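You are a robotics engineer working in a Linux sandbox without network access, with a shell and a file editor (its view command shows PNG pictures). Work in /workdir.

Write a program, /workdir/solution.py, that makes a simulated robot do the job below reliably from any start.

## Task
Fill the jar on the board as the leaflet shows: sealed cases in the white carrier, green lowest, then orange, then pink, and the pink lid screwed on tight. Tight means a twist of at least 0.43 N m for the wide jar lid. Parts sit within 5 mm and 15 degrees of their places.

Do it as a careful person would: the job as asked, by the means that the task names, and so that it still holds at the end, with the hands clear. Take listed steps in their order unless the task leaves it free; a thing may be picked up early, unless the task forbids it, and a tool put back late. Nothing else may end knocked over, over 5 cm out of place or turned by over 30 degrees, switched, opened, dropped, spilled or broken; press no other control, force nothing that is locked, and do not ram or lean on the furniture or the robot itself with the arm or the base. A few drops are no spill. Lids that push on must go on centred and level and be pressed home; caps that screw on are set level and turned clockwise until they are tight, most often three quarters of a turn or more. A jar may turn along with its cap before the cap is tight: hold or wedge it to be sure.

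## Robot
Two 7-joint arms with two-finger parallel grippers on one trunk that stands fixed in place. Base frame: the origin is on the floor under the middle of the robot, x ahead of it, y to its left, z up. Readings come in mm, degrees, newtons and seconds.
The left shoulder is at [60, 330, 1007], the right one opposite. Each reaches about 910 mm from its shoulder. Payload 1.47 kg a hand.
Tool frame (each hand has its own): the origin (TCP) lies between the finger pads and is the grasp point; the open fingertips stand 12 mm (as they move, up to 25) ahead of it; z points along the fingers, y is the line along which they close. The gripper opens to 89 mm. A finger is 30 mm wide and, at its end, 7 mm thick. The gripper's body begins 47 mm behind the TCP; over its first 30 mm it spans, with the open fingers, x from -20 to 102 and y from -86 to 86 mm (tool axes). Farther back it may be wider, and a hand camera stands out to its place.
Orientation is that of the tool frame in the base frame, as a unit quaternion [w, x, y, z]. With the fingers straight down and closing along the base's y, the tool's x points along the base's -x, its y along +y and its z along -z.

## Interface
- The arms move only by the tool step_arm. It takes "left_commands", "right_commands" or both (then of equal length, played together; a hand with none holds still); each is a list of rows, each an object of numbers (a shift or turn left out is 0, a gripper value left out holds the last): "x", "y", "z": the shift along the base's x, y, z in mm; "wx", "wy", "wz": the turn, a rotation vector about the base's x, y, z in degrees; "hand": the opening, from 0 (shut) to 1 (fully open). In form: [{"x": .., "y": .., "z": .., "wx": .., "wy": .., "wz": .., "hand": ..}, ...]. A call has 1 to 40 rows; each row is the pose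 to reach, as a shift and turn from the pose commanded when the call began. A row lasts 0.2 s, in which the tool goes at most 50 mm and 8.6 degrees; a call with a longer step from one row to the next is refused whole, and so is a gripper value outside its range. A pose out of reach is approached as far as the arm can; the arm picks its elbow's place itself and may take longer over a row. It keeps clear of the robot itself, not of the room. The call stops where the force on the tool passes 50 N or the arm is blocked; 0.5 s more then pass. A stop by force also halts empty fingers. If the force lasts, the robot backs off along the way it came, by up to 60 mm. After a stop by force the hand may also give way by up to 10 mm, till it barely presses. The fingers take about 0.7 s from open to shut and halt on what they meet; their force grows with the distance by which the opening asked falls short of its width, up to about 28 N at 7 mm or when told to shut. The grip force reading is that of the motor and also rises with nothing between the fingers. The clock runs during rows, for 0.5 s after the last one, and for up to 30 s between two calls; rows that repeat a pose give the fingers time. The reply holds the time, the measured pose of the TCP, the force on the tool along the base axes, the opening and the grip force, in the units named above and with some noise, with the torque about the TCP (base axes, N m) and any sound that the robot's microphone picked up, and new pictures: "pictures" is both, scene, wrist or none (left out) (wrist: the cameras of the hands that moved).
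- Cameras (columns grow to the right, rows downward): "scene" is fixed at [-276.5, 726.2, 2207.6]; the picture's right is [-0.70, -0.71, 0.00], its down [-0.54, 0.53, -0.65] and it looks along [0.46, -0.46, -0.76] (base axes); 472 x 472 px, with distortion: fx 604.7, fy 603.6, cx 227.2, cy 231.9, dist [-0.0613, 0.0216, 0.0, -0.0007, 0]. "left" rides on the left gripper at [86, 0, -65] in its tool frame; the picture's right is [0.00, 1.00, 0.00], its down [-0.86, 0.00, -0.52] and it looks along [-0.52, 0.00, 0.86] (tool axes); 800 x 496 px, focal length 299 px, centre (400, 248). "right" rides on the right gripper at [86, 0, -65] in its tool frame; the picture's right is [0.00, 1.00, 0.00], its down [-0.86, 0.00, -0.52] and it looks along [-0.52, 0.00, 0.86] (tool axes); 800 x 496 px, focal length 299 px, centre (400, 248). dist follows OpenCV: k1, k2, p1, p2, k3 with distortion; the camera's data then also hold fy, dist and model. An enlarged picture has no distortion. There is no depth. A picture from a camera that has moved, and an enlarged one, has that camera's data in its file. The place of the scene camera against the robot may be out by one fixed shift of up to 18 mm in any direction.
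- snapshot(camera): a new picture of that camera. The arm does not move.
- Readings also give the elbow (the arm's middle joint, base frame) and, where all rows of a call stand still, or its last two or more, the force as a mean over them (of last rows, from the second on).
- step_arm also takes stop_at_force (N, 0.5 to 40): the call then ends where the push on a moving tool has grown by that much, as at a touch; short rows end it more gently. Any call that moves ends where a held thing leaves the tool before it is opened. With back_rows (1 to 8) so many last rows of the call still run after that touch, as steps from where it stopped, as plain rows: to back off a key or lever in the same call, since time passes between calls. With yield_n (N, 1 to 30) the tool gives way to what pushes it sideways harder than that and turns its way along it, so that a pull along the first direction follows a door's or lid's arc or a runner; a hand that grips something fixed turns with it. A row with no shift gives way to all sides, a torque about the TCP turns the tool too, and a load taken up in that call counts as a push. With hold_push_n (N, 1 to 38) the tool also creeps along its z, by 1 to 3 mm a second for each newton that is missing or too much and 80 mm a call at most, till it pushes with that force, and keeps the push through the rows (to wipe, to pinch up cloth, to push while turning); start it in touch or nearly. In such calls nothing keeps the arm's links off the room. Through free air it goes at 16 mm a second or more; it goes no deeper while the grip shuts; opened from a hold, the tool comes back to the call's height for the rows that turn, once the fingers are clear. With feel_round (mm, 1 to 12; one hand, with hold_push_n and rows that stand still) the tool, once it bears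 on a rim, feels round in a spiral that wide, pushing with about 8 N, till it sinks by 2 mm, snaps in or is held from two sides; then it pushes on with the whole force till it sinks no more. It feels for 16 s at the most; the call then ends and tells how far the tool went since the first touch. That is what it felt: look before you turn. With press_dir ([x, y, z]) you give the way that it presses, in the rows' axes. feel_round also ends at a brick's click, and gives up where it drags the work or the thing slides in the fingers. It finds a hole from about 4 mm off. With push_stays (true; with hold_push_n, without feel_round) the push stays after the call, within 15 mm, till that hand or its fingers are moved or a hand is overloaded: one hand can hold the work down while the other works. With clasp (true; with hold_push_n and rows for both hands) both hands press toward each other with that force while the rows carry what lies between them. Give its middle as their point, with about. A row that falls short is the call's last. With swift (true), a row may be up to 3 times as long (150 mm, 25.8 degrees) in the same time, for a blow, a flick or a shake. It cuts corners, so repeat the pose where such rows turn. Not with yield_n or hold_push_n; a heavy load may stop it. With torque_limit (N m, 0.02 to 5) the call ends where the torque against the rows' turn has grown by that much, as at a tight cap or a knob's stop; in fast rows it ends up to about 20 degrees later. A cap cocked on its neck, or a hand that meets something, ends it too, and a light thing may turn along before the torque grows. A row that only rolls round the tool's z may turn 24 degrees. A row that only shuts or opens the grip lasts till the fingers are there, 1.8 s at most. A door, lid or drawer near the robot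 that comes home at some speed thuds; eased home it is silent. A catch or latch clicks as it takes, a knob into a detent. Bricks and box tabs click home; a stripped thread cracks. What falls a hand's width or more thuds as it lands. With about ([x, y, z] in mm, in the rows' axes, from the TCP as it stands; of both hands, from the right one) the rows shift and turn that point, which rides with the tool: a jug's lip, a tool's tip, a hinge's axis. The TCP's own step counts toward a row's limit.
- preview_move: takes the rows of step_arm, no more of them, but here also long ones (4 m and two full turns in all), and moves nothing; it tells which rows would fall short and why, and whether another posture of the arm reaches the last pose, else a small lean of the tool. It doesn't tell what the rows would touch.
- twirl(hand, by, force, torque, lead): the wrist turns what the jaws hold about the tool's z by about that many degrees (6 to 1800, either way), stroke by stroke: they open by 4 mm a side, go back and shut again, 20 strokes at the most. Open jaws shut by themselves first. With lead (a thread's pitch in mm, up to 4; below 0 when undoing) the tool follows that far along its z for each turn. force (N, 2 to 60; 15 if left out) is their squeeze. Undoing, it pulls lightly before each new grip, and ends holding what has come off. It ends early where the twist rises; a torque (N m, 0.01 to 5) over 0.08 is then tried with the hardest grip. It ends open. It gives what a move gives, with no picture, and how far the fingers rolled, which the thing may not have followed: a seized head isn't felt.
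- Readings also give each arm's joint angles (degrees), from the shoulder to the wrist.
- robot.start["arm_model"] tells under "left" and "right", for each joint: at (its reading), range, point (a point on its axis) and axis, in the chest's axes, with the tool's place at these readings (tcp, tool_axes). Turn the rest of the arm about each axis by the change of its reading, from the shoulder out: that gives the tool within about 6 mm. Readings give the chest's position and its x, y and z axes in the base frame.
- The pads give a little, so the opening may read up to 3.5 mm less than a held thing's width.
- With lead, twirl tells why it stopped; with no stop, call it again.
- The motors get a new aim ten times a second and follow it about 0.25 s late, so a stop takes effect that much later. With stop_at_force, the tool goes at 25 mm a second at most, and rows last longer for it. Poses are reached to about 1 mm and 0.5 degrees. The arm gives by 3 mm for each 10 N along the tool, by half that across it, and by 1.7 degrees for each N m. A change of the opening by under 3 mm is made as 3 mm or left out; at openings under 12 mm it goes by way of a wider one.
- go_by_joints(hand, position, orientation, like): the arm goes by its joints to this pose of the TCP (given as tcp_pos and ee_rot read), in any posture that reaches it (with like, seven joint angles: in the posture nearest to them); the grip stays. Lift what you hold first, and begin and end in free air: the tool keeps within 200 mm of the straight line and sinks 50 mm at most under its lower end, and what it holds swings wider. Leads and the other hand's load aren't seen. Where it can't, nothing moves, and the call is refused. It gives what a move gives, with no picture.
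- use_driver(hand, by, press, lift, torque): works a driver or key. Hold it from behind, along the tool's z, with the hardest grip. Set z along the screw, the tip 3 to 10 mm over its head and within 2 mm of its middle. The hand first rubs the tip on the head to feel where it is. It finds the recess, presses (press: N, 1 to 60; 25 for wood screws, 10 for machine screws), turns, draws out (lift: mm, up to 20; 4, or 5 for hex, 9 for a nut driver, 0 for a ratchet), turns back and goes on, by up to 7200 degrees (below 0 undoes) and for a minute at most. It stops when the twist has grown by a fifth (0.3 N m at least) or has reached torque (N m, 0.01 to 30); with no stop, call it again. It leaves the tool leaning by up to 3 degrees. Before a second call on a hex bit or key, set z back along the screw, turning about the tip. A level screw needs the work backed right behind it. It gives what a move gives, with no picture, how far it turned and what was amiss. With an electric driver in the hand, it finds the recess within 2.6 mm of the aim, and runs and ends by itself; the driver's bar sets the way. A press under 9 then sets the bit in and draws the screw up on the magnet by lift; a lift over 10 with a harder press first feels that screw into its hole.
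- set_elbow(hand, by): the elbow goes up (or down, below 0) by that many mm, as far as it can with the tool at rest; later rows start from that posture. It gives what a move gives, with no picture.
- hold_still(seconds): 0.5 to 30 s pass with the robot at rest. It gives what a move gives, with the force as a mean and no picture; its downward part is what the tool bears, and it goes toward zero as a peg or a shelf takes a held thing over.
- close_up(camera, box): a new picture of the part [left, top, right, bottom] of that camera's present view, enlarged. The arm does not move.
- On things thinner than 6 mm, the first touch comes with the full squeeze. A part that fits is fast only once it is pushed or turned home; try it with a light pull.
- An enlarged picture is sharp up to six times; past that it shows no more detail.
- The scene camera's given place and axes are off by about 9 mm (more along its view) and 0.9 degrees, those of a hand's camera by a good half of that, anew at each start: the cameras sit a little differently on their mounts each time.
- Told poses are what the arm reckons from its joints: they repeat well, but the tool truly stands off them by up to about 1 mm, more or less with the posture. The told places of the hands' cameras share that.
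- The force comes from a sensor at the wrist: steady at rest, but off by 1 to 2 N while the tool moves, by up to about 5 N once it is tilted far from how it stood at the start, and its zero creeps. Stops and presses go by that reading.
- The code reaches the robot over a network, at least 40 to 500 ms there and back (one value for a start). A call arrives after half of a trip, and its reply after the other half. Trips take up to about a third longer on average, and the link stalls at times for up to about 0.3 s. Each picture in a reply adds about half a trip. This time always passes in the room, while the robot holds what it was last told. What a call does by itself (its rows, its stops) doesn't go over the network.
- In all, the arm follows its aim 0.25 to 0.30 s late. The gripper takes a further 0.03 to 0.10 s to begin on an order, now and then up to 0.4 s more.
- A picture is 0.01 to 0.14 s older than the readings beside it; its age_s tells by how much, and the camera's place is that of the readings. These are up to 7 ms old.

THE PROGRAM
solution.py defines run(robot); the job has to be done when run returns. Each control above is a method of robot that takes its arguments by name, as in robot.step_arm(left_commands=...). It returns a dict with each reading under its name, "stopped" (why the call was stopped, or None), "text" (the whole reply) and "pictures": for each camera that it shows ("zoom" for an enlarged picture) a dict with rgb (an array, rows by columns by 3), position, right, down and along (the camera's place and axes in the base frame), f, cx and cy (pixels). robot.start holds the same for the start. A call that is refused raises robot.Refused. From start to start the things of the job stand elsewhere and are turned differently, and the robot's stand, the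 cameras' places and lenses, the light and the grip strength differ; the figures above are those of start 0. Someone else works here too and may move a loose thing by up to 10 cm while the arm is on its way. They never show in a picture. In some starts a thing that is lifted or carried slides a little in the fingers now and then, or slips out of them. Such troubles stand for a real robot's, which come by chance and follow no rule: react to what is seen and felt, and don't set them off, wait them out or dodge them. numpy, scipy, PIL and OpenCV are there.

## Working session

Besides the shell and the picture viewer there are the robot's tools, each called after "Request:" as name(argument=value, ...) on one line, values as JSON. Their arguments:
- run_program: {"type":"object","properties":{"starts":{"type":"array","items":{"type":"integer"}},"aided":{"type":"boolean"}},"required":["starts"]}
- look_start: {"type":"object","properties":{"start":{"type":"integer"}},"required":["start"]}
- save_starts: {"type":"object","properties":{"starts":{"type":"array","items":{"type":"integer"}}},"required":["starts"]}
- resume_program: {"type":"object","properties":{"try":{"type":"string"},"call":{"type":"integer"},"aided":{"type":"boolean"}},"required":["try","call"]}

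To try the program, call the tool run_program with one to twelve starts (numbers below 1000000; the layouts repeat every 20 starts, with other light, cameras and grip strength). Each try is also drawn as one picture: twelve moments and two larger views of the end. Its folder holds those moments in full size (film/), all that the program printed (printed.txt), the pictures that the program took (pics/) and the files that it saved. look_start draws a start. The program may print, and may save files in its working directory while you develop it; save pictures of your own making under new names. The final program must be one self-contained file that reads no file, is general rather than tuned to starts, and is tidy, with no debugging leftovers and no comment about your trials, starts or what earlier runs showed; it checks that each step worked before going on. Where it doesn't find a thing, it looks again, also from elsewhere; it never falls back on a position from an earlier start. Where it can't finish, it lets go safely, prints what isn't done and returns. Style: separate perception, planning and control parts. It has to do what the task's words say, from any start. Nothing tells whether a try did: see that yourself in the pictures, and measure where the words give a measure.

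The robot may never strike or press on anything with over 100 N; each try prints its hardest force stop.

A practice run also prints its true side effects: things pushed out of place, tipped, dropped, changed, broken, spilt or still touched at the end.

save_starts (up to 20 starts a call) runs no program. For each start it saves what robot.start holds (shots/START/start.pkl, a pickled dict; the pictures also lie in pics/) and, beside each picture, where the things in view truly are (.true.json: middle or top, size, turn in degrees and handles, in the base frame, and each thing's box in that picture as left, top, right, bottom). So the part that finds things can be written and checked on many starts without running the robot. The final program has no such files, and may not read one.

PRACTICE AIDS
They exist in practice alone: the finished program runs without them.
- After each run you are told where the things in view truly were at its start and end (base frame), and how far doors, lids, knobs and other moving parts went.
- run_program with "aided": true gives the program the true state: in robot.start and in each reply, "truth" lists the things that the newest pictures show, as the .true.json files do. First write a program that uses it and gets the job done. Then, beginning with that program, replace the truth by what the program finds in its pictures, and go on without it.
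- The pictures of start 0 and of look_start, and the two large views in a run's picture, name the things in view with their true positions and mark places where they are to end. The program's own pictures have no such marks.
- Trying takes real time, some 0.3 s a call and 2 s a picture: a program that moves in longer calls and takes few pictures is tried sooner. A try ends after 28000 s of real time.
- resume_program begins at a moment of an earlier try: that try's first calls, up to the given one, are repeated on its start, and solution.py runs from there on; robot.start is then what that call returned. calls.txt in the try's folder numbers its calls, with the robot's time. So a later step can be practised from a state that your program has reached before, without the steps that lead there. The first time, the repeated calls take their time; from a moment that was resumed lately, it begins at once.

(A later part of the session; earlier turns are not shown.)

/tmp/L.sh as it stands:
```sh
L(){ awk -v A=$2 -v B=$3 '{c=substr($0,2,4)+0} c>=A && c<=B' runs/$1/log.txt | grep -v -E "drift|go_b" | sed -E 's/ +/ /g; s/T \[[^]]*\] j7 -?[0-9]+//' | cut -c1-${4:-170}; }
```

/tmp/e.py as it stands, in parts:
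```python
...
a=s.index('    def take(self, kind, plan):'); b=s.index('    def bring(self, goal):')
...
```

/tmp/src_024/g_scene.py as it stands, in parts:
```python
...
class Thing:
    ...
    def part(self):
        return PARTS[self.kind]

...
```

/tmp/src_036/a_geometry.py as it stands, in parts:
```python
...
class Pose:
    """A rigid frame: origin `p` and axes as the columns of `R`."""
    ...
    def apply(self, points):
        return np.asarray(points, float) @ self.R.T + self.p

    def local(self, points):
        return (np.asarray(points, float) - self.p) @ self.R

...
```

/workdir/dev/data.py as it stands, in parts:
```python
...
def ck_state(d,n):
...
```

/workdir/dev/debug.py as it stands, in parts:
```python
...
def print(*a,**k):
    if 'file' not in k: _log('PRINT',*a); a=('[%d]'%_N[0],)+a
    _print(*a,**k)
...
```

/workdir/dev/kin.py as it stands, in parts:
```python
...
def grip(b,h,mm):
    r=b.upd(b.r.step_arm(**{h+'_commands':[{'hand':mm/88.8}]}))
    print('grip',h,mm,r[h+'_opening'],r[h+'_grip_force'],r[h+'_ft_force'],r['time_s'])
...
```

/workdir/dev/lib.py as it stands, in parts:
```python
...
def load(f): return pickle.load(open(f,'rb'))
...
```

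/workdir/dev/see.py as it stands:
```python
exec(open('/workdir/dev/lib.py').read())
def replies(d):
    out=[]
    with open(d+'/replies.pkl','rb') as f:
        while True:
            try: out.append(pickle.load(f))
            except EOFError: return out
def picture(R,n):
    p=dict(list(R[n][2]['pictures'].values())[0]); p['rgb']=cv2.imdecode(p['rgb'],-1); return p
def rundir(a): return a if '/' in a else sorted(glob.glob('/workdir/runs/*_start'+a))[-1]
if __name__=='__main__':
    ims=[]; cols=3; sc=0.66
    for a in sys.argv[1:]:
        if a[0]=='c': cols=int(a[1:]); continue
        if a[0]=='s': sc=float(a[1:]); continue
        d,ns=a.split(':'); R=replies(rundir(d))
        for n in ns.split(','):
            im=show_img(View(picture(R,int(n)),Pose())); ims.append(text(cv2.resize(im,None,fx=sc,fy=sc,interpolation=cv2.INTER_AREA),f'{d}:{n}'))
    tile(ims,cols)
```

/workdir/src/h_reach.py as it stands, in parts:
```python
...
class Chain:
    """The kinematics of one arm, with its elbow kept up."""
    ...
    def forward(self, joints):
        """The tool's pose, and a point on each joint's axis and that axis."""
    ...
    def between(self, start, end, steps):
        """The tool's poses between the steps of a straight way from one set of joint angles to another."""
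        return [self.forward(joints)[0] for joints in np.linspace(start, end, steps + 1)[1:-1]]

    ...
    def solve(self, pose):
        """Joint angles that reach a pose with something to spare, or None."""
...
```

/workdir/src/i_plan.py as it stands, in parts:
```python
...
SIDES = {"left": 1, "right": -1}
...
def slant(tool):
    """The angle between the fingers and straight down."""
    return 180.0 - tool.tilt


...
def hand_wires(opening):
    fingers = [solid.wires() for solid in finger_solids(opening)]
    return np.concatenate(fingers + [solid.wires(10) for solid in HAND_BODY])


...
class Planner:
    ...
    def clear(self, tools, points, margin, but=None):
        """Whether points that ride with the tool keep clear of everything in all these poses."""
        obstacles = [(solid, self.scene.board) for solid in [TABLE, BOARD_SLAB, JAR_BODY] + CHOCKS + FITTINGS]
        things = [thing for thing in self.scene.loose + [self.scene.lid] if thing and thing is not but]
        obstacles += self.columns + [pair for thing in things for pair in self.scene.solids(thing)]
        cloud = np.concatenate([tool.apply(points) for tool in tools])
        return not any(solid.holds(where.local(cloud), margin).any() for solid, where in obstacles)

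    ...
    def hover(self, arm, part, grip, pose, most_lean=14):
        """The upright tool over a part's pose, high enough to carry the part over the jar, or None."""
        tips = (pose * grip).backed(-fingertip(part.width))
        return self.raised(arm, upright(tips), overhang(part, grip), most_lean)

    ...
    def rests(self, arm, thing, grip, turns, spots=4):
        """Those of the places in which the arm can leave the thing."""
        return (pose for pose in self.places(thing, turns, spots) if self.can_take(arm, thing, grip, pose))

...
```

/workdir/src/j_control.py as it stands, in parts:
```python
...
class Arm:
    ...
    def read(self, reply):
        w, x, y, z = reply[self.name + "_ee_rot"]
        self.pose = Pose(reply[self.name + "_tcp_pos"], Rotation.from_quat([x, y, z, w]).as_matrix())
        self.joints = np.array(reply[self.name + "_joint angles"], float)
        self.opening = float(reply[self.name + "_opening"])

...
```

Request:
run_program(starts=[703,708,709,710,711,712,713,714,715,716], aided=true)

```text
start 703: the program ran to its end; ended at 764 s after 404 calls; force stops 0; side effects: none; picture: runs/040_start703/film.png
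truly, at the start (base frame, mm): case carrier middle [312.0, 87.0, 805.0], turned 89.0 degrees; sealed case middle [501.0, 232.0, 770.0], turned 53.0 degrees; sealed case middle [425.0, 241.0, 770.0], turned -141.0 degrees; sealed case middle [276.0, -55.0, 765.0], turned -79.0 degrees; sealed case middle [413.0, 172.0, 770.0], turned 108.0 degrees; sealed case middle [384.0, -14.0, 770.0], turned -46.0 degrees; sealed case middle [421.0, -88.0, 770.0], turned -177.0 degrees; sealed case middle [478.0, 353.0, 765.0], turned 109.0 degrees; sealed case middle [487.0, -94.0, 770.0], turned 163.0 degrees; sealed case middle [284.0, 195.0, 767.0], turned 125.0 degrees; wide jar lid middle [455.0, -231.0, 780.0], turned 97.0 degrees; wide jar middle [487.0, 60.0, 810.0], turned -90.0 degrees; jar board middle [427.0, 60.0, 759.0], turned -90.0 degrees; jar leaflet middle [670.0, -275.0, 883.0], turned -90.0 degrees; jar lid middle [655.0, 2.0, 859.0], turned -160.0 degrees
truly, at the end (base frame, mm): case carrier middle [487.0, 60.0, 809.0], turned -61.0 degrees; sealed case middle [501.0, 37.0, 778.0], turned 30.0 degrees; sealed case middle [503.0, 82.0, 778.0], turned 145.0 degrees; sealed case middle [458.0, 61.0, 778.0], turned -88.0 degrees; sealed case middle [502.0, 40.0, 796.0], turned 30.0 degrees; sealed case middle [500.0, 83.0, 796.0], turned 154.0 degrees; sealed case middle [461.0, 62.0, 796.0], turned -91.0 degrees; sealed case middle [501.0, 84.0, 813.0], turned 149.0 degrees; sealed case middle [460.0, 61.0, 813.0], turned -91.0 degrees; sealed case middle [500.0, 36.0, 813.0], turned 30.0 degrees; wide jar lid middle [487.0, 60.0, 867.0], turned 0.0 degrees
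truly, parts that move: case lid turns from 0 (shut) to 170 (open) degrees: -0 at the start, -0 to -0 on the way, -0 at the end; case lid turns from 0 (shut) to 170 (open) degrees: -0 at the start, -0 to -0 on the way, -0 at the end; case lid turns from 0 (shut) to 170 (open) degrees: -0 at the start, -0 to -0 on the way, -0 at the end; case lid turns from 0 (shut) to 170 (open) degrees: -0 at the start, -0 to -0 on the way, -0 at the end
[404] Done: the jar is filled and its lid is tight.
calls 404 robot s 763.8 real s 3169

start 708: the program ran to its end; ended at 764 s after 411 calls; force stops 0; side effects: none; picture: runs/040_start708/film.png
truly, at the start (base frame, mm): case carrier middle [266.0, -9.0, 805.0], turned -5.0 degrees; sealed case middle [229.0, 153.0, 765.0], turned 177.0 degrees; sealed case middle [355.0, 163.0, 770.0], turned 99.0 degrees; sealed case middle [268.0, -136.0, 770.0], turned 77.0 degrees; sealed case middle [330.0, 259.0, 770.0], turned 129.0 degrees; sealed case middle [430.0, 173.0, 770.0], turned -156.0 degrees; sealed case middle [302.0, -230.0, 770.0], turned -93.0 degrees; sealed case middle [457.0, 266.0, 770.0], turned -38.0 degrees; sealed case middle [247.0, -254.0, 770.0], turned 120.0 degrees; sealed case middle [524.0, 201.0, 766.0], turned -42.0 degrees; wide jar lid middle [420.0, -203.0, 782.0], turned -19.0 degrees; jar leaflet middle [620.0, -325.0, 883.0], turned -90.0 degrees; jar lid middle [605.0, -48.0, 859.0], turned -160.0 degrees; wide jar middle [437.0, 10.0, 810.0], turned -90.0 degrees; jar board middle [377.0, 10.0, 759.0], turned -90.0 degrees; knobbed jar middle [605.0, -48.0, 800.0], turned -160.0 degrees
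truly, at the end (base frame, mm): case carrier middle [437.0, 10.0, 809.0], turned 58.0 degrees; sealed case middle [410.0, 8.0, 778.0], turned -88.0 degrees; sealed case middle [410.0, 11.0, 796.0], turned -92.0 degrees; sealed case middle [451.0, 34.0, 813.0], turned 150.0 degrees; wide jar lid middle [436.0, 10.0, 867.0], turned -130.0 degrees
truly, parts that move: case lid turns from 0 (shut) to 170 (open) degrees: -0 at the start, -0 to -0 on the way, -0 at the end; case lid turns from 0 (shut) to 170 (open) degrees: -0 at the start, -0 to -0 on the way, -0 at the end; case lid turns from 0 (shut) to 170 (open) degrees: -0 at the start, -0 to -0 on the way, -0 at the end; case lid turns from 0 (shut) to 170 (open) degrees: -0 at the start, -0 to -0 on the way, -0 at the end; case lid turns from 0 (shut) to 170 (open) degrees: -0 at the start, -0 to -0 on the way, -0 at the end; case lid turns from 0 (shut) to 170 (open) degrees: -0 at the start, -0 to -0 on the way, -0 at the end; case lid turns from 0 (shut) to 170 (open) degrees: -0 at the start, -0 to -0 on the way, -0 at the end
[19] Trouble: the carrier is no longer where it was seen.
[411] Done: the jar is filled and its lid is tight.
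calls 411 robot s 764.0 real s 3189

start 709: the program ran to its end; ended at 542 s after 309 calls; force stops 0; side effects: sealed pink on the floor; picture: runs/040_start709/film.png
truly, at the start (base frame, mm): case carrier middle [305.0, -40.0, 805.0], turned -60.0 degrees; sealed case middle [366.0, 157.0, 770.0], turned 3.0 degrees; sealed case middle [459.0, 130.0, 770.0], turned -163.0 degrees; sealed case middle [312.0, -183.0, 770.0], turned -91.0 degrees; sealed case middle [524.0, 69.0, 766.0], turned 118.0 degrees; sealed case middle [386.0, 68.0, 770.0], turned 165.0 degrees; sealed case middle [232.0, -268.0, 766.0], turned -18.0 degrees; sealed case middle [490.0, 194.0, 770.0], turned -10.0 degrees; sealed case middle [324.0, -311.0, 770.0], turned 17.0 degrees; sealed case middle [230.0, 209.0, 766.0], turned 46.0 degrees; wide jar lid middle [435.0, -225.0, 782.0], turned -90.0 degrees; wide jar middle [437.0, -40.0, 810.0], turned -90.0 degrees; jar lid middle [605.0, -98.0, 859.0], turned -160.0 degrees; jar board middle [377.0, -40.0, 759.0], turned -90.0 degrees; knobbed jar middle [605.0, -98.0, 800.0], turned -160.0 degrees; case lid middle [553.0, 292.0, 769.0], turned to -0.0 degrees (shut 0.0, open 170.0)
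truly, at the end (base frame, mm): case carrier middle [437.0, -37.0, 809.0], turned 60.0 degrees; sealed case middle [410.0, -36.0, 778.0], turned -90.0 degrees; sealed case middle [450.0, -59.0, 778.0], turned 29.0 degrees; sealed case middle [451.0, -12.0, 778.0], turned 150.0 degrees; sealed case middle [451.0, -11.0, 796.0], turned 149.0 degrees; sealed case middle [450.0, -58.0, 796.0], turned 30.0 degrees; sealed case middle [411.0, -35.0, 796.0], turned -94.0 degrees; sealed case middle [451.0, -61.0, 813.0], turned 30.0 degrees; sealed case middle [452.0, -11.0, 813.0], turned 150.0 degrees; wide jar lid middle [435.0, -225.0, 782.0], turned -90.0 degrees
truly, parts that move: case lid turns from 0 (shut) to 170 (open) degrees: -0 at the start, -0 to -0 on the way, -0 at the end; case lid turns from 0 (shut) to 170 (open) degrees: -0 at the start, -0 to -0 on the way, -0 at the end; case lid turns from 0 (shut) to 170 (open) degrees: -0 at the start, -0 to -0 on the way, -0 at the end; case lid turns from 0 (shut) to 170 (open) degrees: -0 at the start, -0 to -0 on the way, -0 at the end
[224] Trouble: the pink case slipped out of the fingers.
[252] Trouble: no pink case was found.
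[280] Trouble: no pink case was found.
[308] Trouble: no pink case was found.
[309] Not done: 1 pink case(s) not packed; the lid is not screwed on tight.
calls 309 robot s 542.0 real s 2272

start 710: the program ran to its end; ended at 624 s after 337 calls; force stops 0; side effects: none; picture: runs/040_start710/film.png
truly, at the start (base frame, mm): case carrier middle [344.0, -36.0, 805.0], turned -21.0 degrees; sealed case middle [419.0, 217.0, 770.0], turned -68.0 degrees; sealed case middle [403.0, 150.0, 770.0], turned -146.0 degrees; sealed case middle [310.0, -210.0, 770.0], turned -168.0 degrees; sealed case middle [299.0, 163.0, 770.0], turned 118.0 degrees; sealed case middle [549.0, 197.0, 770.0], turned 90.0 degrees; sealed case middle [319.0, -282.0, 765.0], turned -90.0 degrees; sealed case middle [500.0, 263.0, 770.0], turned -142.0 degrees; sealed case middle [284.0, -147.0, 767.0], turned -44.0 degrees; sealed case middle [556.0, 120.0, 770.0], turned -17.0 degrees; wide jar lid middle [459.0, -233.0, 782.0], turned -170.0 degrees; wide jar middle [487.0, 10.0, 810.0], turned -90.0 degrees; jar board middle [427.0, 10.0, 759.0], turned -90.0 degrees; jar leaflet middle [670.0, -325.0, 883.0], turned -90.0 degrees; jar lid middle [655.0, -48.0, 859.0], turned -160.0 degrees; knobbed jar middle [655.0, -48.0, 800.0], turned -160.0 degrees
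truly, at the end (base frame, mm): case carrier middle [487.0, 10.0, 809.0], turned 176.0 degrees; sealed case middle [461.0, 13.0, 778.0], turned -92.0 degrees; sealed case middle [503.0, 32.0, 778.0], turned 147.0 degrees; sealed case middle [498.0, -14.0, 778.0], turned 27.0 degrees; sealed case middle [502.0, 31.0, 796.0], turned 145.0 degrees; sealed case middle [499.0, -13.0, 796.0], turned 22.0 degrees; sealed case middle [460.0, 11.0, 796.0], turned -95.0 degrees; sealed case middle [504.0, 31.0, 813.0], turned 148.0 degrees; sealed case middle [461.0, 11.0, 813.0], turned -93.0 degrees; wide jar lid middle [487.0, 10.0, 867.0], turned -77.0 degrees
truly, parts that move: case lid turns from 0 (shut) to 170 (open) degrees: -0 at the start, -0 to -0 on the way, -0 at the end; case lid turns from 0 (shut) to 170 (open) degrees: -0 at the start, -0 to -0 on the way, -0 at the end; case lid turns from 0 (shut) to 170 (open) degrees: -0 at the start, -0 to -0 on the way, -0 at the end
[337] Done: the jar is filled and its lid is tight.
calls 337 robot s 623.8 real s 2665

start 711: the program ran to its end; ended at 1084 s after 490 calls; force stops 0; side effects: none; picture: runs/040_start711/film.png
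truly, at the start (base frame, mm): case carrier middle [556.0, -18.0, 805.0], turned 176.0 degrees; sealed case middle [704.0, 228.0, 770.0], turned 156.0 degrees; sealed case middle [609.0, 230.0, 770.0], turned -113.0 degrees; sealed case middle [512.0, -241.0, 770.0], turned -80.0 degrees; sealed case middle [591.0, 80.0, 770.0], turned 96.0 degrees; sealed case middle [648.0, 102.0, 770.0], turned -104.0 degrees; sealed case middle [493.0, -159.0, 770.0], turned -164.0 degrees; sealed case middle [482.0, 111.0, 766.0], turned 90.0 degrees; sealed case middle [737.0, 66.0, 770.0], turned -82.0 degrees; sealed case middle [713.0, 145.0, 770.0], turned -165.0 degrees; wide jar lid middle [676.0, -208.0, 782.0], turned -63.0 degrees; jar board middle [627.0, -40.0, 759.0], turned -90.0 degrees; wide jar middle [687.0, -40.0, 810.0], turned -90.0 degrees
truly, at the end (base frame, mm): case carrier middle [687.0, -40.0, 809.0], turned 56.0 degrees; sealed case middle [697.0, -64.0, 778.0], turned 25.0 degrees; sealed case middle [701.0, -17.0, 778.0], turned 146.0 degrees; sealed case middle [661.0, -36.0, 778.0], turned -94.0 degrees; sealed case middle [661.0, -38.0, 796.0], turned -94.0 degrees; sealed case middle [702.0, -17.0, 796.0], turned 146.0 degrees; sealed case middle [698.0, -62.0, 796.0], turned 28.0 degrees; sealed case middle [660.0, -38.0, 813.0], turned -94.0 degrees; sealed case middle [699.0, -61.0, 813.0], turned 26.0 degrees; sealed case middle [702.0, -16.0, 813.0], turned 147.0 degrees; wide jar lid middle [687.0, -40.0, 867.0], turned 35.0 degrees
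truly, parts that move: case lid turns from 0 (shut) to 170 (open) degrees: -0 at the start, -0 to -0 on the way, -0 at the end; case lid turns from 0 (shut) to 170 (open) degrees: -0 at the start, -0 to -0 on the way, -0 at the end; case lid turns from 0 (shut) to 170 (open) degrees: -0 at the start, -0 to -0 on the way, -0 at the end; case lid turns from 0 (shut) to 170 (open) degrees: -0 at the start, -0 to -0 on the way, -0 at the end
[391] Trouble: the lid is no longer where it was seen.
[490] Done: the jar is filled and its lid is tight.
calls 490 robot s 1083.9 real s 3970

start 712: the program ran to its end; ended at 564 s after 302 calls; force stops 0; side effects: none; picture: runs/040_start712/film.png
truly, at the start (base frame, mm): case carrier middle [355.0, 10.0, 805.0], turned -60.0 degrees; sealed case middle [544.0, 156.0, 770.0], turned -139.0 degrees; sealed case middle [354.0, 121.0, 770.0], turned -118.0 degrees; sealed case middle [449.0, -278.0, 767.0], turned -106.0 degrees; sealed case middle [458.0, 181.0, 770.0], turned -156.0 degrees; sealed case middle [427.0, 270.0, 770.0], turned 140.0 degrees; sealed case middle [282.0, -129.0, 766.0], turned 147.0 degrees; sealed case middle [314.0, 255.0, 770.0], turned 53.0 degrees; sealed case middle [419.0, 123.0, 770.0], turned 79.0 degrees; sealed case middle [558.0, 220.0, 770.0], turned -25.0 degrees; wide jar lid middle [485.0, -175.0, 782.0], turned -90.0 degrees; wide jar middle [487.0, 10.0, 810.0], turned -90.0 degrees; jar lid middle [655.0, -48.0, 859.0], turned -160.0 degrees; jar leaflet middle [670.0, -325.0, 883.0], turned -90.0 degrees; jar board middle [427.0, 10.0, 759.0], turned -90.0 degrees; case lid middle [603.0, 342.0, 769.0], turned to -0.0 degrees (shut 0.0, open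 170.0)
truly, at the end (base frame, mm): case carrier middle [489.0, 9.0, 809.0], turned 57.0 degrees; sealed case middle [500.0, -15.0, 778.0], turned 28.0 degrees; sealed case middle [505.0, 34.0, 778.0], turned 150.0 degrees; sealed case middle [461.0, 12.0, 778.0], turned -88.0 degrees; sealed case middle [503.0, 32.0, 796.0], turned 153.0 degrees; sealed case middle [463.0, 10.0, 796.0], turned -95.0 degrees; sealed case middle [505.0, 32.0, 813.0], turned 147.0 degrees; sealed case middle [463.0, 9.0, 813.0], turned -92.0 degrees; wide jar lid middle [487.0, 10.0, 867.0], turned 79.0 degrees
truly, parts that move: case lid turns from 0 (shut) to 170 (open) degrees: -0 at the start, -0 to -0 on the way, -0 at the end; case lid turns from 0 (shut) to 170 (open) degrees: -0 at the start, -0 to -0 on the way, -0 at the end; case lid turns from 0 (shut) to 170 (open) degrees: -0 at the start, -0 to -0 on the way, -0 at the end; case lid turns from 0 (shut) to 170 (open) degrees: -0 at the start, -0 to -0 on the way, -0 at the end; case lid turns from 0 (shut) to 170 (open) degrees: -0 at the start, -0 to -0 on the way, -0 at the end; case lid turns from 0 (shut) to 170 (open) degrees: -0 at the start, -0 to -0 on the way, -0 at the end
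[205] Trouble: the lid is no longer where it was seen.
[302] Done: the jar is filled and its lid is tight.
calls 302 robot s 564.0 real s 2456

start 713: the program ran to its end; ended at 504 s after 286 calls; force stops 0; side effects: none; picture: runs/040_start713/film.png
truly, at the start (base frame, mm): case carrier middle [405.0, -40.0, 805.0], turned -60.0 degrees; sealed case middle [474.0, 94.0, 770.0], turned -28.0 degrees; sealed case middle [507.0, 239.0, 770.0], turned 164.0 degrees; sealed case middle [419.0, -294.0, 770.0], turned 132.0 degrees; sealed case middle [331.0, 121.0, 766.0], turned 55.0 degrees; sealed case middle [558.0, 169.0, 770.0], turned -53.0 degrees; sealed case middle [428.0, -150.0, 770.0], turned 32.0 degrees; sealed case middle [487.0, 161.0, 770.0], turned -52.0 degrees; sealed case middle [365.0, -158.0, 770.0], turned 155.0 degrees; sealed case middle [351.0, 251.0, 765.0], turned 180.0 degrees; wide jar lid middle [531.0, -263.0, 782.0], turned -2.0 degrees; wide jar middle [537.0, -40.0, 810.0], turned -90.0 degrees; jar board middle [477.0, -40.0, 759.0], turned -90.0 degrees; jar lid middle [705.0, -98.0, 859.0], turned -160.0 degrees; case lid middle [653.0, 292.0, 769.0], turned to -0.0 degrees (shut 0.0, open 170.0); knobbed jar middle [705.0, -98.0, 800.0], turned -160.0 degrees
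truly, at the end (base frame, mm): case carrier middle [536.0, -41.0, 809.0], turned -61.0 degrees; sealed case middle [549.0, -66.0, 778.0], turned 31.0 degrees; sealed case middle [551.0, -18.0, 778.0], turned 148.0 degrees; sealed case middle [509.0, -39.0, 778.0], turned -92.0 degrees; sealed case middle [552.0, -20.0, 796.0], turned 154.0 degrees; sealed case middle [550.0, -67.0, 796.0], turned 31.0 degrees; sealed case middle [509.0, -40.0, 796.0], turned -91.0 degrees; sealed case middle [510.0, -42.0, 813.0], turned -90.0 degrees; sealed case middle [550.0, -67.0, 813.0], turned 29.0 degrees; sealed case middle [553.0, -22.0, 813.0], turned 149.0 degrees; wide jar lid middle [537.0, -41.0, 867.0], turned -113.0 degrees
truly, parts that move: case lid turns from 0 (shut) to 170 (open) degrees: -0 at the start, -0 to -0 on the way, -0 at the end; case lid turns from 0 (shut) to 170 (open) degrees: -0 at the start, -0 to -0 on the way, -0 at the end; case lid turns from 0 (shut) to 170 (open) degrees: -0 at the start, -0 to -0 on the way, -0 at the end; case lid turns from 0 (shut) to 170 (open) degrees: -0 at the start, -0 to -0 on the way, -0 at the end
[286] Done: the jar is filled and its lid is tight.
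calls 286 robot s 504.0 real s 2237

start 714: the program ran to its end; ended at 899 s after 433 calls; force stops 0; side effects: wide jar lid is still touched; picture: runs/040_start714/film.png
truly, at the start (base frame, mm): case carrier middle [305.0, 60.0, 805.0], turned -60.0 degrees; sealed case middle [359.0, 245.0, 770.0], turned -53.0 degrees; sealed case middle [233.0, 313.0, 767.0], turned -37.0 degrees; sealed case middle [244.0, -159.0, 770.0], turned -103.0 degrees; sealed case middle [267.0, 239.0, 770.0], turned -120.0 degrees; sealed case middle [462.0, 194.0, 770.0], turned 177.0 degrees; sealed case middle [349.0, -233.0, 765.0], turned 63.0 degrees; sealed case middle [331.0, 332.0, 770.0], turned 22.0 degrees; sealed case middle [302.0, -50.0, 770.0], turned -98.0 degrees; sealed case middle [524.0, 260.0, 766.0], turned -24.0 degrees; wide jar lid middle [435.0, -125.0, 782.0], turned -90.0 degrees; jar leaflet middle [620.0, -275.0, 883.0], turned -90.0 degrees; jar lid middle [605.0, 2.0, 859.0], turned -160.0 degrees; wide jar middle [437.0, 60.0, 810.0], turned -90.0 degrees; knobbed jar middle [605.0, 2.0, 800.0], turned -160.0 degrees; jar board middle [377.0, 60.0, 759.0], turned -90.0 degrees
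truly, at the end (base frame, mm): case carrier middle [438.0, 61.0, 809.0], turned -178.0 degrees; sealed case middle [454.0, 81.0, 778.0], turned 151.0 degrees; sealed case middle [450.0, 37.0, 778.0], turned 32.0 degrees; sealed case middle [411.0, 58.0, 778.0], turned -98.0 degrees; sealed case middle [454.0, 82.0, 796.0], turned 151.0 degrees; sealed case middle [411.0, 59.0, 796.0], turned -86.0 degrees; sealed case middle [411.0, 57.0, 813.0], turned -83.0 degrees; sealed case middle [452.0, 84.0, 813.0], turned 153.0 degrees; wide jar lid middle [435.0, 62.0, 898.0], turned -51.0 degrees; wide jar middle [437.0, 60.0, 810.0], turned -88.0 degrees; jar board middle [377.0, 60.0, 759.0], turned -90.0 degrees; jar lid middle [605.0, 2.0, 859.0], turned -160.0 degrees; knobbed jar middle [605.0, 2.0, 800.0], turned -160.0 degrees; case lid middle [694.0, 37.0, 784.0], turned to -0.0 degrees (shut 0.0, open 170.0); earplug middle [693.0, 44.0, 775.0], turned -177.0 degrees; earplug middle [694.0, 30.0, 775.0], turned 3.0 degrees
truly, parts that move: case lid turns from 0 (shut) to 170 (open) degrees: -0 at the start, -0 to -0 on the way, -0 at the end; case lid turns from 0 (shut) to 170 (open) degrees: -0 at the start, -0 to -0 on the way, -0 at the end; case lid turns from 0 (shut) to 170 (open) degrees: -0 at the start, -0 to -0 on the way, -0 at the end; case lid turns from 0 (shut) to 170 (open) degrees: -0 at the start, -0 to -0 on the way, -0 at the end
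[94] Trouble: the green case is no longer where it was seen.
[433] Trouble: the left arm has no free way.
[433] Trouble: the left arm has no free way.
[433] Trouble: the left arm has no free way.
[433] Trouble: the left arm has no free way.
[433] Trouble: the left arm has no free way.
[433] Trouble: the left arm has no free way.
[433] Trouble: the left arm has no free way.
[433] Trouble: the left arm has no free way.
[433] Trouble: the left arm has no free way.
[433] Trouble: the left arm has no free way.
[433] Trouble: the left arm has no free way.
[433] Trouble: the left arm has no free way.
[433] Trouble: the left arm has no free way.
[433] Trouble: the left arm has no free way.
[433] Trouble: the left arm has no free way.
[433] Trouble: the left arm has no free way.
[433] Done: the jar is filled and its lid is tight.
calls 433 robot s 899.2 real s 3502

start 715: the program ran to its end; ended at 806 s after 376 calls; force stops 0; side effects: none; picture: runs/040_start715/film.png
truly, at the start (base frame, mm): case carrier middle [505.0, 10.0, 805.0], turned -60.0 degrees; sealed case middle [657.0, 286.0, 770.0], turned -116.0 degrees; sealed case middle [461.0, 187.0, 770.0], turned -95.0 degrees; sealed case middle [530.0, -122.0, 770.0], turned -144.0 degrees; sealed case middle [708.0, 220.0, 770.0], turned 144.0 degrees; sealed case middle [594.0, -105.0, 770.0], turned 132.0 degrees; sealed case middle [431.0, -230.0, 766.0], turned -113.0 degrees; sealed case middle [724.0, 135.0, 765.0], turned 13.0 degrees; sealed case middle [691.0, -129.0, 770.0], turned -98.0 degrees; sealed case middle [572.0, 190.0, 770.0], turned -175.0 degrees; wide jar lid middle [625.0, -261.0, 782.0], turned -118.0 degrees; jar board middle [577.0, 10.0, 759.0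], turned -90.0 degrees; wide jar middle [637.0, 10.0, 810.0], turned -90.0 degrees; jar lid middle [805.0, -48.0, 859.0], turned -160.0 degrees; case lid middle [753.0, 342.0, 769.0], turned to -0.0 degrees (shut 0.0, open 170.0)
truly, at the end (base frame, mm): case carrier middle [638.0, 11.0, 809.0], turned -59.0 degrees; sealed case middle [653.0, 33.0, 778.0], turned 150.0 degrees; sealed case middle [651.0, -13.0, 778.0], turned 28.0 degrees; sealed case middle [611.0, 12.0, 778.0], turned -90.0 degrees; sealed case middle [613.0, 9.0, 796.0], turned -89.0 degrees; sealed case middle [653.0, 35.0, 796.0], turned 153.0 degrees; sealed case middle [650.0, -13.0, 796.0], turned 35.0 degrees; sealed case middle [652.0, 33.0, 813.0], turned 152.0 degrees; sealed case middle [651.0, -13.0, 813.0], turned 32.0 degrees; sealed case middle [612.0, 8.0, 813.0], turned -89.0 degrees; wide jar lid middle [637.0, 10.0, 867.0], turned 118.0 degrees
truly, parts that move: case lid turns from 0 (shut) to 170 (open) degrees: -0 at the start, -0 to -0 on the way, -0 at the end; case lid turns from 0 (shut) to 170 (open) degrees: -0 at the start, -0 to -0 on the way, -0 at the end; case lid turns from 0 (shut) to 170 (open) degrees: -0 at the start, -0 to -0 on the way, -0 at the end; case lid turns from 0 (shut) to 170 (open) degrees: -0 at the start, -0 to -0 on the way, -0 at the end
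[376] Done: the jar is filled and its lid is tight.
calls 376 robot s 805.6 real s 3288

start 716: the program ran to its end; ended at 753 s after 367 calls; force stops 0; side effects: none; picture: runs/040_start716/film.png
truly, at the start (base frame, mm): case carrier middle [279.0, -37.0, 805.0], turned 20.0 degrees; sealed case middle [480.0, 253.0, 765.0], turned -1.0 degrees; sealed case middle [231.0, 87.0, 766.0], turned 132.0 degrees; sealed case middle [381.0, -166.0, 770.0], turned -74.0 degrees; sealed case middle [482.0, 147.0, 770.0], turned 170.0 degrees; sealed case middle [461.0, 60.0, 770.0], turned -170.0 degrees; sealed case middle [307.0, -300.0, 770.0], turned -152.0 degrees; sealed case middle [376.0, 90.0, 770.0], turned -167.0 degrees; sealed case middle [387.0, 188.0, 770.0], turned 44.0 degrees; sealed case middle [296.0, 212.0, 770.0], turned 153.0 degrees; wide jar lid middle [433.0, -289.0, 782.0], turned -164.0 degrees; jar leaflet middle [620.0, -375.0, 883.0], turned -90.0 degrees; jar lid middle [605.0, -98.0, 859.0], turned -160.0 degrees; wide jar middle [437.0, -40.0, 810.0], turned -90.0 degrees; knobbed jar middle [605.0, -98.0, 800.0], turned -160.0 degrees; jar board middle [377.0, -40.0, 759.0], turned -90.0 degrees
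truly, at the end (base frame, mm): case carrier middle [437.0, -40.0, 809.0], turned 57.0 degrees; sealed case middle [451.0, -17.0, 778.0], turned 152.0 degrees; sealed case middle [410.0, -41.0, 778.0], turned -90.0 degrees; sealed case middle [450.0, -64.0, 778.0], turned 23.0 degrees; sealed case middle [449.0, -63.0, 796.0], turned 28.0 degrees; sealed case middle [411.0, -38.0, 796.0], turned -93.0 degrees; sealed case middle [453.0, -19.0, 796.0], turned 147.0 degrees; sealed case middle [411.0, -36.0, 813.0], turned -94.0 degrees; sealed case middle [448.0, -64.0, 813.0], turned 28.0 degrees; sealed case middle [454.0, -20.0, 813.0], turned 146.0 degrees; wide jar lid middle [437.0, -40.0, 867.0], turned 11.0 degrees
truly, parts that move: case lid turns from 0 (shut) to 170 (open) degrees: -0 at the start, -0 to -0 on the way, -0 at the end; case lid turns from 0 (shut) to 170 (open) degrees: -0 at the start, -0 to -0 on the way, -0 at the end; case lid turns from 0 (shut) to 170 (open) degrees: -0 at the start, -0 to -0 on the way, -0 at the end; case lid turns from 0 (shut) to 170 (open) degrees: -0 at the start, -0 to -0 on the way, -0 at the end
[367] Done: the jar is filled and its lid is tight.
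calls 367 robot s 752.9 real s 3242
```

```bash
cd /workdir; cat > /tmp/rec.py <<'P'
exec(open('/workdir/dev/lib.py').read())
np.set_printoptions(precision=1)
for f in sorted(glob.glob('/workdir/runs/040_start*/recs.pkl')):
    R=load(f)
    for i in range(0,len(R),4):
        r0=R[i]; 
        if 'placed' not in (R[i+1]['label'] if i+1<len(R) else ''): pass
    cyc=[]
    for r in R:
        if 'before' in r['label']: cyc.append([r])
        else: cyc[-1].append(r)
    for c in cyc:
        if len(c)<4: continue
        b=c[0]; B=b['belief']; both=[k for k in b['cases'] if k in B['cases']]
        bias=np.mean([B['cases'][k]-b['cases'][k][0] for k in both],0)
        s='%s %s n%d jarB %s jarT %s caseBias %s |'%(f[-12:-9],b['label'][0],len(both),B['jar'],b.get('wide jar',[None])[0],bias)
        for r in c[1:]:
            both=[k for k in b['cases'] if k in r['cases']]
            d=np.mean([r['cases'][k][0]-b['cases'][k][0] for k in both],0); dy=np.mean([r['cases'][k][1]-b['cases'][k][1] for k in both])
            j=r.get('wide jar',r.get('wide jar lid'))
            s+=' %s %+.0f° j%s%s|'%(d,dy,j[0].astype(int),' %d'%(r['wide jar'][2]+90) if 'wide jar' in r else '')
        j=c[-1].get('wide jar',c[-1].get('wide jar lid'))[0]
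        print(s,'w %.1f>%.1f'%(max(np.linalg.norm(v[0]-b.get('wide jar',[0])[0]) for v in b['cases'].values()),max(np.linalg.norm(v[0]-j) for v in c[-1]['cases'].values())),c[-1]['label'][-4:])
P
python3 /tmp/rec.py; . /tmp/L.sh; L 040_start709 214 226 200; tail -42 runs/040_start714/log.txt | head -16 | cut -c1-220
```

```text
703 A n9 jarB [ 0.5 -0.7] jarT [ 0. -1.] caseBias [ 0.6 -0.2] | [1.8 0.1] -0° j[1 0] 0| [0.8 0.1] -3° j[0 0] -2| [0.2 0.2] +2° j[0 0] 1| w 3.1>3.6 0.56
703 B n9 jarB [0.3 0.4] jarT [0. 0.] caseBias [0.5 0.6] | [0.2 1.1] -1° j[0 0] 2| [0.3 1.6] -5° j[0 1] -2| [-0.2  1. ] -1° j[0 0] 2| w 3.6>4.0 0.56
708 A n9 jarB [-0.   1.1] jarT [0. 1.] caseBias [-0.5  1.3] | [ 0. -1.] +0° j[0 0] 0| [-0.5 -0.8] -2° j[0 0] -2| [-1.  -0.8] +1° j[0 0] 0| w 5.0>5.0 0.56
708 B n9 jarB [-0.5  0.2] jarT [0. 0.] caseBias [-0.5  1.1] | [0.  1.3] -0° j[0 0] 2| [1.  1.5] -4° j[ 0 -1] -2| [-0.2  2. ] -2° j[-1  0] 0| w 5.2>2.9 0.56
710 B n9 jarB [0.6 0.1] jarT [0. 0.] caseBias [0.6 0.6] | [ 1.9 -0.3] +0° j[1 0] 0| [ 1.5 -0.9] -2° j[ 1 -1] -2| [ 1.1 -1.1] -2° j[0 0] -2| w 1.8>4.3 0.56
710 A n9 jarB [0.5 0.1] jarT [0. 0.] caseBias [0.2 0.8] | [0. 0.] +0° j[0 0] 2| [0.4 0.2] -5° j[0 0] -2| [ 0.5 -0.1] -4° j[0 0] -2| w 2.0>4.3 0.56
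711 A n9 jarB [-0.4  1. ] jarT [0. 0.] caseBias [0.2 1. ] | [0.7 1.4] +0° j[0 1] 0| [0.2 1. ] -2° j[0 0] -2| [-0.3  1.6] -1° j[0 0] -1| w 3.0>4.2 0.54
711 A n9 jarB [-0.5  0.4] jarT [0. 0.] caseBias [-0.2  1.2] | [0.7 0.1] -0° j[0 0] 2| [0.8 0.1] -5° j[0 0] -2| [ 1.1 -1.2] -4° j[ 0 -1] -1| w 3.0>4.3 0.56
711 B n9 jarB [-0.4  0.3] jarT [0. 0.] caseBias [0.  0.7] | [ 1.7 -0.1] +0° j[0 0] 2| [ 1.7 -0.2] -4° j[0 0] -2| [0.9 0.4] -3° j[0 0] -2| w 3.0>4.3 0.56
712 B n9 jarB [ 1.5 -1.2] jarT [-1.  0.] caseBias [ 1.6 -1.2] | [ 3.1 -1.1] +0° j[1 0] 0| [ 3.8 -0.8] -2° j[1 0] -2| [ 3.8 -1. ] -2° j[1 0] -1| w 3.1>3.5 0.56
712 A n9 jarB [ 1.6 -1.2] jarT [0. 0.] caseBias [ 1.4 -0.7] | [ 1.3 -1. ] -1° j[0 0] 2| [ 1.6 -1.1] -5° j[0 0] -2| [ 1.1 -0.7] -3° j[0 0] -1| w 3.6>4.6 0.56
713 B n9 jarB [ 0.8 -2.3] jarT [ 0. -1.] caseBias [ 1.  -1.3] | [ 1.  -0.3] +1° j[ 0 -1] 0| [ 0.6 -0.4] -2° j[ 0 -1] -2| [ 0.8 -0.4] +3° j[0 0] 2| w 3.2>5.0 0.56
713 A n9 jarB [-0.  -1.2] jarT [0. 0.] caseBias [ 0.  -0.2] | [0.2 0. ] -0° j[0 0] 2| [ 0.3 -0.1] -5° j[0 0] -2| [ 0.4 -1.7] -1° j[ 0 -1] 0| w 2.8>5.3 0.56
714 B n9 jarB [0.6 0.1] jarT [1. 0.] caseBias [ 0.3 -0.1] | [ 1.4 -1.7] +1° j[1 0] 0| [ 0.3 -2. ] -2° j[0 0] -2| [-0.1 -2. ] +2° j[0 0] 1| w 3.7>4.3 0.56
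715 A n9 jarB [1.9 0. ] jarT [1. 0.] caseBias [0.8 0.3] | [ 1.1 -0.2] +0° j[1 0] 0| [ 0.1 -0.4] -2° j[0 0] -2| [ 0.  -0.1] -0° j[0 0] -1| w 2.7>3.6 0.56
715 B n9 jarB [ 0.5 -1.1] jarT [0. 0.] caseBias [ 0.8 -1. ] | [0.  0.1] -0° j[0 0] 2| [ 0.3 -0.3] -5° j[0 0] -2| [0.1 0.1] +0° j[0 0] 2| w 3.2>3.6 0.56
716 B n9 jarB [ 1.8 -0.2] jarT [1. 0.] caseBias [1.7 0. ] | [ 1.1 -0.8] +0° j[1 0] 0| [ 1.8 -1.3] -2° j[ 2 -1] -2| [ 1.1 -0.6] -2° j[0 0] -2| w 2.1>4.0 0.56
716 A n9 jarB [ 1.3 -0.4] jarT [0. 0.] caseBias [1.5 0.3] | [1.3 0.1] -1° j[0 0] 2| [0.8 0.1] -6° j[0 0] -2| [1.  0.4] -3° j[0 0] -1| w 2.9>5.0 0.56
[214 340.6] spot pink sup 0.68 [294.7 -39.6 765.6] yaw 89.9 tilt 0.7 rested [294.7 -38.1 769.4] seal 0.56
[214 340.6] fit ['pink'] sup 0.66 [294.7 -38.4 768.1] yaw 90.1 tilt 0.6 moved [-0.6 1. -2.1 0.7 -0.3 -0.2]
[215 340.6] spot pink sup 0.76 [294.6 -38. 769.2] yaw 90.1 tilt 0.2 rested [294.6 -38. 769.4] seal 0.81
[215 340.6] fit ['pink'] sup 0.77 [294.6 -37.8 769.8] yaw 90.1 tilt 0.2 moved [-0.1 0.3 0.4 0.2 0. 0.2]
[215 340.6] plan case_move 0.1s ('left', 'pink', '[294.6 -37.9 769.4] yaw 90.1 tilt 0.0', 'grip', 0, 'bay', 2, 'goal', '[409.7 -36.1 813.4] yaw 179.9 tilt 0.0')
[217 343.9] l step [295. -41.7 822.6] err [ 0.4 0.2 -0.3 0.2 0.1 -0.1] open 44.8 F [0.5, 0.0, 0.6]  
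[218 343.9] fit ['pink'] sup 0.79 [294.5 -38.3 768.9] yaw 90.0 tilt 0.2 moved [-0.1 -0.4 -0.4 -0.2 -0. -0.1]
[219 345.0] l step [294.3 -41.3 810.2] err [-0.2 1. -0.2 0.2 0.1 -0.1] open 44.8 F [0.7, -0.3, 0.1]  
[220 346.5] l step touch [294.4 -42. 791.8] err [-0.1 0.3 -0.6 0.2 0.1 -0.1] open 44.8 F [0.3, 0.4, -0.1]  
[221 347.5] l step [294.4 -42.1 792. ] err [-0.1 0.2 -0.4 0.3 -0. -0.1] open 34.8 F [0.2, 0.2, 0.4]  
[222 349.4] l step [294.7 -41.2 924.6] err [ 0.1 0.7 -0.7 0.2 0.1 -0.1] open 34.8 F [0.5, 0.1, 0.0]  
[224 354.4] l step [359.4 -42.7 927. ] err [ 0.3 0.9 -0.3 -0. 0.2 -0.4] open 38.8 F [0.4, 0.1, 0.0]  heard: thud
[224 354.4] PRINT Trouble: the pink case slipped out of the fingers.
[224 354.4] ===== recover
[226 359.0] l step [437.1 -38.6 972.8] err [ 0.2 0.4 -0.4 -0.2 0. 0. ] open 34.0 F [0.1, 0.2, 0.1]  
[421 850.4] l step  [437.3  59.6 897.5] err [0. 0. 0. 0. 0. 0.] open 27.6 F [-0.8, 0.0, 0.1] T [0.0, 0.09, 0.04] j7 66  
[422 855.1] l step  [437.3  59.6 896.1] err [0. 0. 0. 0. 0. 0.] open 27.6 F [-0.5, 0.0, 0.3] T [0.04, -0.02, 0.05] j7 -44  
[425 869.5] l twir  [437.4  59.6 895.7] err [0. 0. 0. 0. 0. 0.] open 41.1 F [-0.2, 0.0, -0.2] T [0.02, -0.01, 0.0] j7 -33 the twist at the wrist rose to the torque asked for fingers rolled: 46.0; strokes: 2; stopped: the
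[426 870.7] l step  [437.4  59.5 895.7] err [ 0.  -0.1  0.   0.   0.   0. ] open 46.5 F [-0.3, -0.1, -0.1] T [0.02, -0.03, 0.0] j7 -33  
[429 870.7]    view l f 424 pose drift [ 0.4 -0.6  0.1 -0.1 -0.   0. ]
[429 870.7]    find_lid_on_jar sup 0.70 [ 0.  -1.  85.3] yaw 0.0 tilt 0.4
[430 896.2] l twir  [436.7  60.1 904.8] err [0. 0. 0. 0. 0. 0.] open 27.6 F [0.1, -0.2, -0.1] T [0.05, 0.03, -0.02] j7 149 it has come off its thread and is still held fingers rolled: -360.0; strokes: 3; stopped: it has 
[431 897.3] l step  [436.7  60.2 904.6] err [ 0.   0.1 -0.2  0.   0.   0. ] open 27.6 F [0.2, -0.1, -0.3] T [0.04, 0.04, -0.02] j7 149  
[431 897.3] ===== recover
[433 899.2] l step  [430.9  63.9 926.3] err [-0.  -0.3  0.  -0.1 -0.  -0.1] open 27.6 F [0.4, -0.5, -0.4] T [0.1, 0.07, 0.0] j7 147  
[433 899.2] PRINT Trouble: the left arm has no free way.
[433 899.2] ===== recover
[433 899.2] PRINT Trouble: the left arm has no free way.
[433 899.2] ===== recover
[433 899.2] PRINT Trouble: the left arm has no free way.
[433 899.2] ===== recover
```

```bash
cd /workdir; ls runs/040_start712/ck | sort -n | tail -6 | tr '\n' ' '; . /tmp/L.sh; L 040_start712 207 232 190; cat > /tmp/nf.py <<'P'
exec(open('/workdir/dev/data.py').read())
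s,arms,st=ck_state('/workdir/runs/040_start714',433); S=st['start']
chest=Pose(S["chest position"], np.transpose(S["chest axes"])); chains={n:Chain(S['arm_model'][n],chest) for n in SIDES}
P=Planner(s,chains); a=arms['left']; held=a['held']; grip=a['grip']; ch=chains['left']
print('joints',a['joints'],'solve',ch.solve(a['aim']),'slant',slant(a['aim']),s.lid)
rest=next(P.rests('left',held,grip,[np.eye(3)],12)); hov=P.hover('left',held.part,grip,rest); print(rest.p,hov.p,ch.solve(hov))
pts=np.r_[hand_wires(28),grip.local(held.part.wires)]
for t in [ch.forward(a['joints'])[0]]+ch.between(a['joints'],ch.solve(hov),24)[:6]: print(t.p,slant(t),t.apply(pts)[:,2].min()-s.board.p[2],P.clear([t],pts,5))
P
python3 /tmp/nf.py
```

```text
157.pkl 175.pkl 205.pkl 244.pkl 257.pkl 301.pkl [207 327.4] l step [ 485.8 -176. 925.4] err [ 0.1 0.1 0.2 -0.1 0. 0.1] open 46.1 F [0.2, 0.0, -0.2]  
[209 331.8] l step [488.7 8.2 972.9] err [ 0.3 -0.4 -0.3 0. 0.1 0. ] open 34.0 F [0.3, -0.1, -0.2]  
[210 331.8] find_carrier_in_jar sup 0.51 [0.1 0.7 4.2] yaw -59.9 tilt 0.0
[210 331.8] find_lid_on_jar sup 0.25 [-6.7 -2.7 85.3] yaw 0.0 tilt 7.9
[210 331.8] BAYS 9 p0: 0° 0.7 -0.6 z0.2 t1 s0.66 l0.68 | p1: 0° 0.4 1.3 z0.5 t1 s0.73 l0.68 | p2: 0° 0.0 0.8 z0.0 t1 s0.71 l0.71
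[210 331.8] fit_jar sup 0.47 [488.5 8.8 759.9] yaw -0.2 tilt 0.0
[210 331.8] CARRIER [-0.5 0.3 0.5] yaw 0.1 tilt 0.0 worst 2.8 best 2.0 
[214 340.0] l step [ 438.4 138.9 1010.1] err [-0.5 -0. 0.2 0. -0.2 -0.1] open 88.4 F [0.2, -0.1, -0.2]  
[215 340.0] measure_mount sup 0.77 [-4. 6.1 -6.5] yaw 0.4 tilt 0.2
[215 340.0] spot lid sup 0.67 [ 431.2 -129.5 761.7] yaw -0.0 tilt 0.4 rested [ 431.5 -130.9 759.9] 
[215 340.0] plan knob_move 0.2s ('left', 'lid', '[ 431.5 -130.9 759.9] yaw -0.0 tilt 0.0', 'grip', 'w 28 slant 0 tip [ 0. 0. 25.]', 'bay', None, 'goal', '[488.5 8.8 848.7] yaw 29.8 tilt 0.0'
[217 346.2] l step [ 431.2 -130.8 925.8] err [-0.3 0.1 0. -0. -0.1 -0.3] open 46.4 F [0.3, 0.0, -0.2]  
[218 346.2] spot lid sup 0.57 [ 430.4 -131. 761.5] yaw -0.0 tilt 0.5 rested [ 431. -131.3 759.9] 
[218 346.2] fit ['lid'] sup 0.57 [ 430.5 -131. 761.4] yaw -0.0 tilt 0.6 moved [-1.1 -0.1 1.5 -0.5 -0.2 -0. ]
[218 346.2] plan knob_move 0.2s ('left', 'lid', '[ 431. -131.3 759.9] yaw -0.0 tilt 0.0', 'grip', 'w 28 slant 0 tip [ 0. 0. 25.]', 'bay', None, 'goal', '[488.5 8.8 848.7] yaw 29.8 tilt 0.0')
[220 348.5] l step [ 431.4 -131.5 840. ] err [ 0.4 -0.2 0.2 -0. -0.1 -0.3] open 46.4 F [0.1, 0.0, 0.1]  
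[221 348.5] fit ['lid'] sup 0.57 [ 430.1 -130.8 761.1] yaw 0.2 tilt 0.6 moved [-0.8 0.4 1.2 -0.2 -0.6 0.2]
[222 349.8] l step [ 429.7 -130.5 829.5] err [-0.4 0.3 0.6 -0. -0.1 0.1] open 46.4 F [0.0, -0.1, -0.3]  
[223 351.3] l step touch [ 430. -130.8 811.3] err [-0.1 0. 0.4 -0. -0.1 0.1] open 46.4 F [0.2, -0.1, -0.3]  
[224 352.6] l step [ 429.9 -130.8 811.4] err [-0.2 0. 0.5 0.1 -0.1 0.1] open 27.5 F [0.2, 0.1, -0.2]  
[225 354.5] l step [ 430.8 -130.9 925.8] err [-0.2 0.4 0. -0. -0.1 0.4] open 27.5 F [0.3, 0.1, -1.2]  
[227 355.8] find_held sup 0.49 [ 0.2 -0. 50.6] yaw 4.1 tilt 179.9
[227 355.8] fit_jar sup 0.35 [488.4 9.1 759.9] yaw 0.0 tilt 0.0
[228 357.4] l step [488.6 9. 913.7] err [-0.2 -0.2 0.1 -0.1 -0.1 -0.1] open 27.5 F [0.1, 0.3, -0.5]  
[229 359.1] l step touch [488.3 9. 900.5] err [-0.5 -0.2 9.1 0. -0.1 -0.3] open 27.5 F [-0.2, 0.3, 0.0]  stopped in row 5 (left hand): the force on the tool changed by as much 
[230 360.6] l step [489. 9.3 900.2] err [ 0.7 0.3 -0.3 0. 0. 0. ] open 46.4 F [0.2, 0.1, -0.4]  
[232 360.6] ROLL -143.1 21.900000000000006 220.0
joints [ 114.8   78.2 -109.7  125.6   75.1   93.1  147.4] solve [  35.65   -5.24    0.    132.17   -0.14   44.86 -162.99] slant 8.206105172909162 Thing(kind='lid', pose=<__main__.Pose object at 0x7f84864e09b0>, part=Part(solids=[<__main__.Solid object at 0x7f84869db2d0>, <__main__.Solid object at 0x7f84869db450>], middle=14.0, radius=62.0, width=27.5, opening=46.0))
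[314.13 -20.14 760.44] [314.7  -20.38 926.79] [  53.97   -4.23    0.    128.61    0.     55.62 -156.14]
[430.79  63.54 926.24] 8.363219524674207 107.4849987270187 True
[430.98  86.59 898.08] 3.4148107071555103 84.00451467780658 False
[426.87 106.59 871.81] 2.657959530646167 58.37244630836767 False
[419.32 123.31 847.78] 7.219640089205228 30.038208768555705 False
[409.15 136.64 826.26] 11.860703316168923 4.512149762733429 False
[397.18 146.61 807.42] 16.26784927664491 -17.778017190696346 False
[384.16 153.3  791.35] 20.35451416534724 -36.71048779709281 False
```

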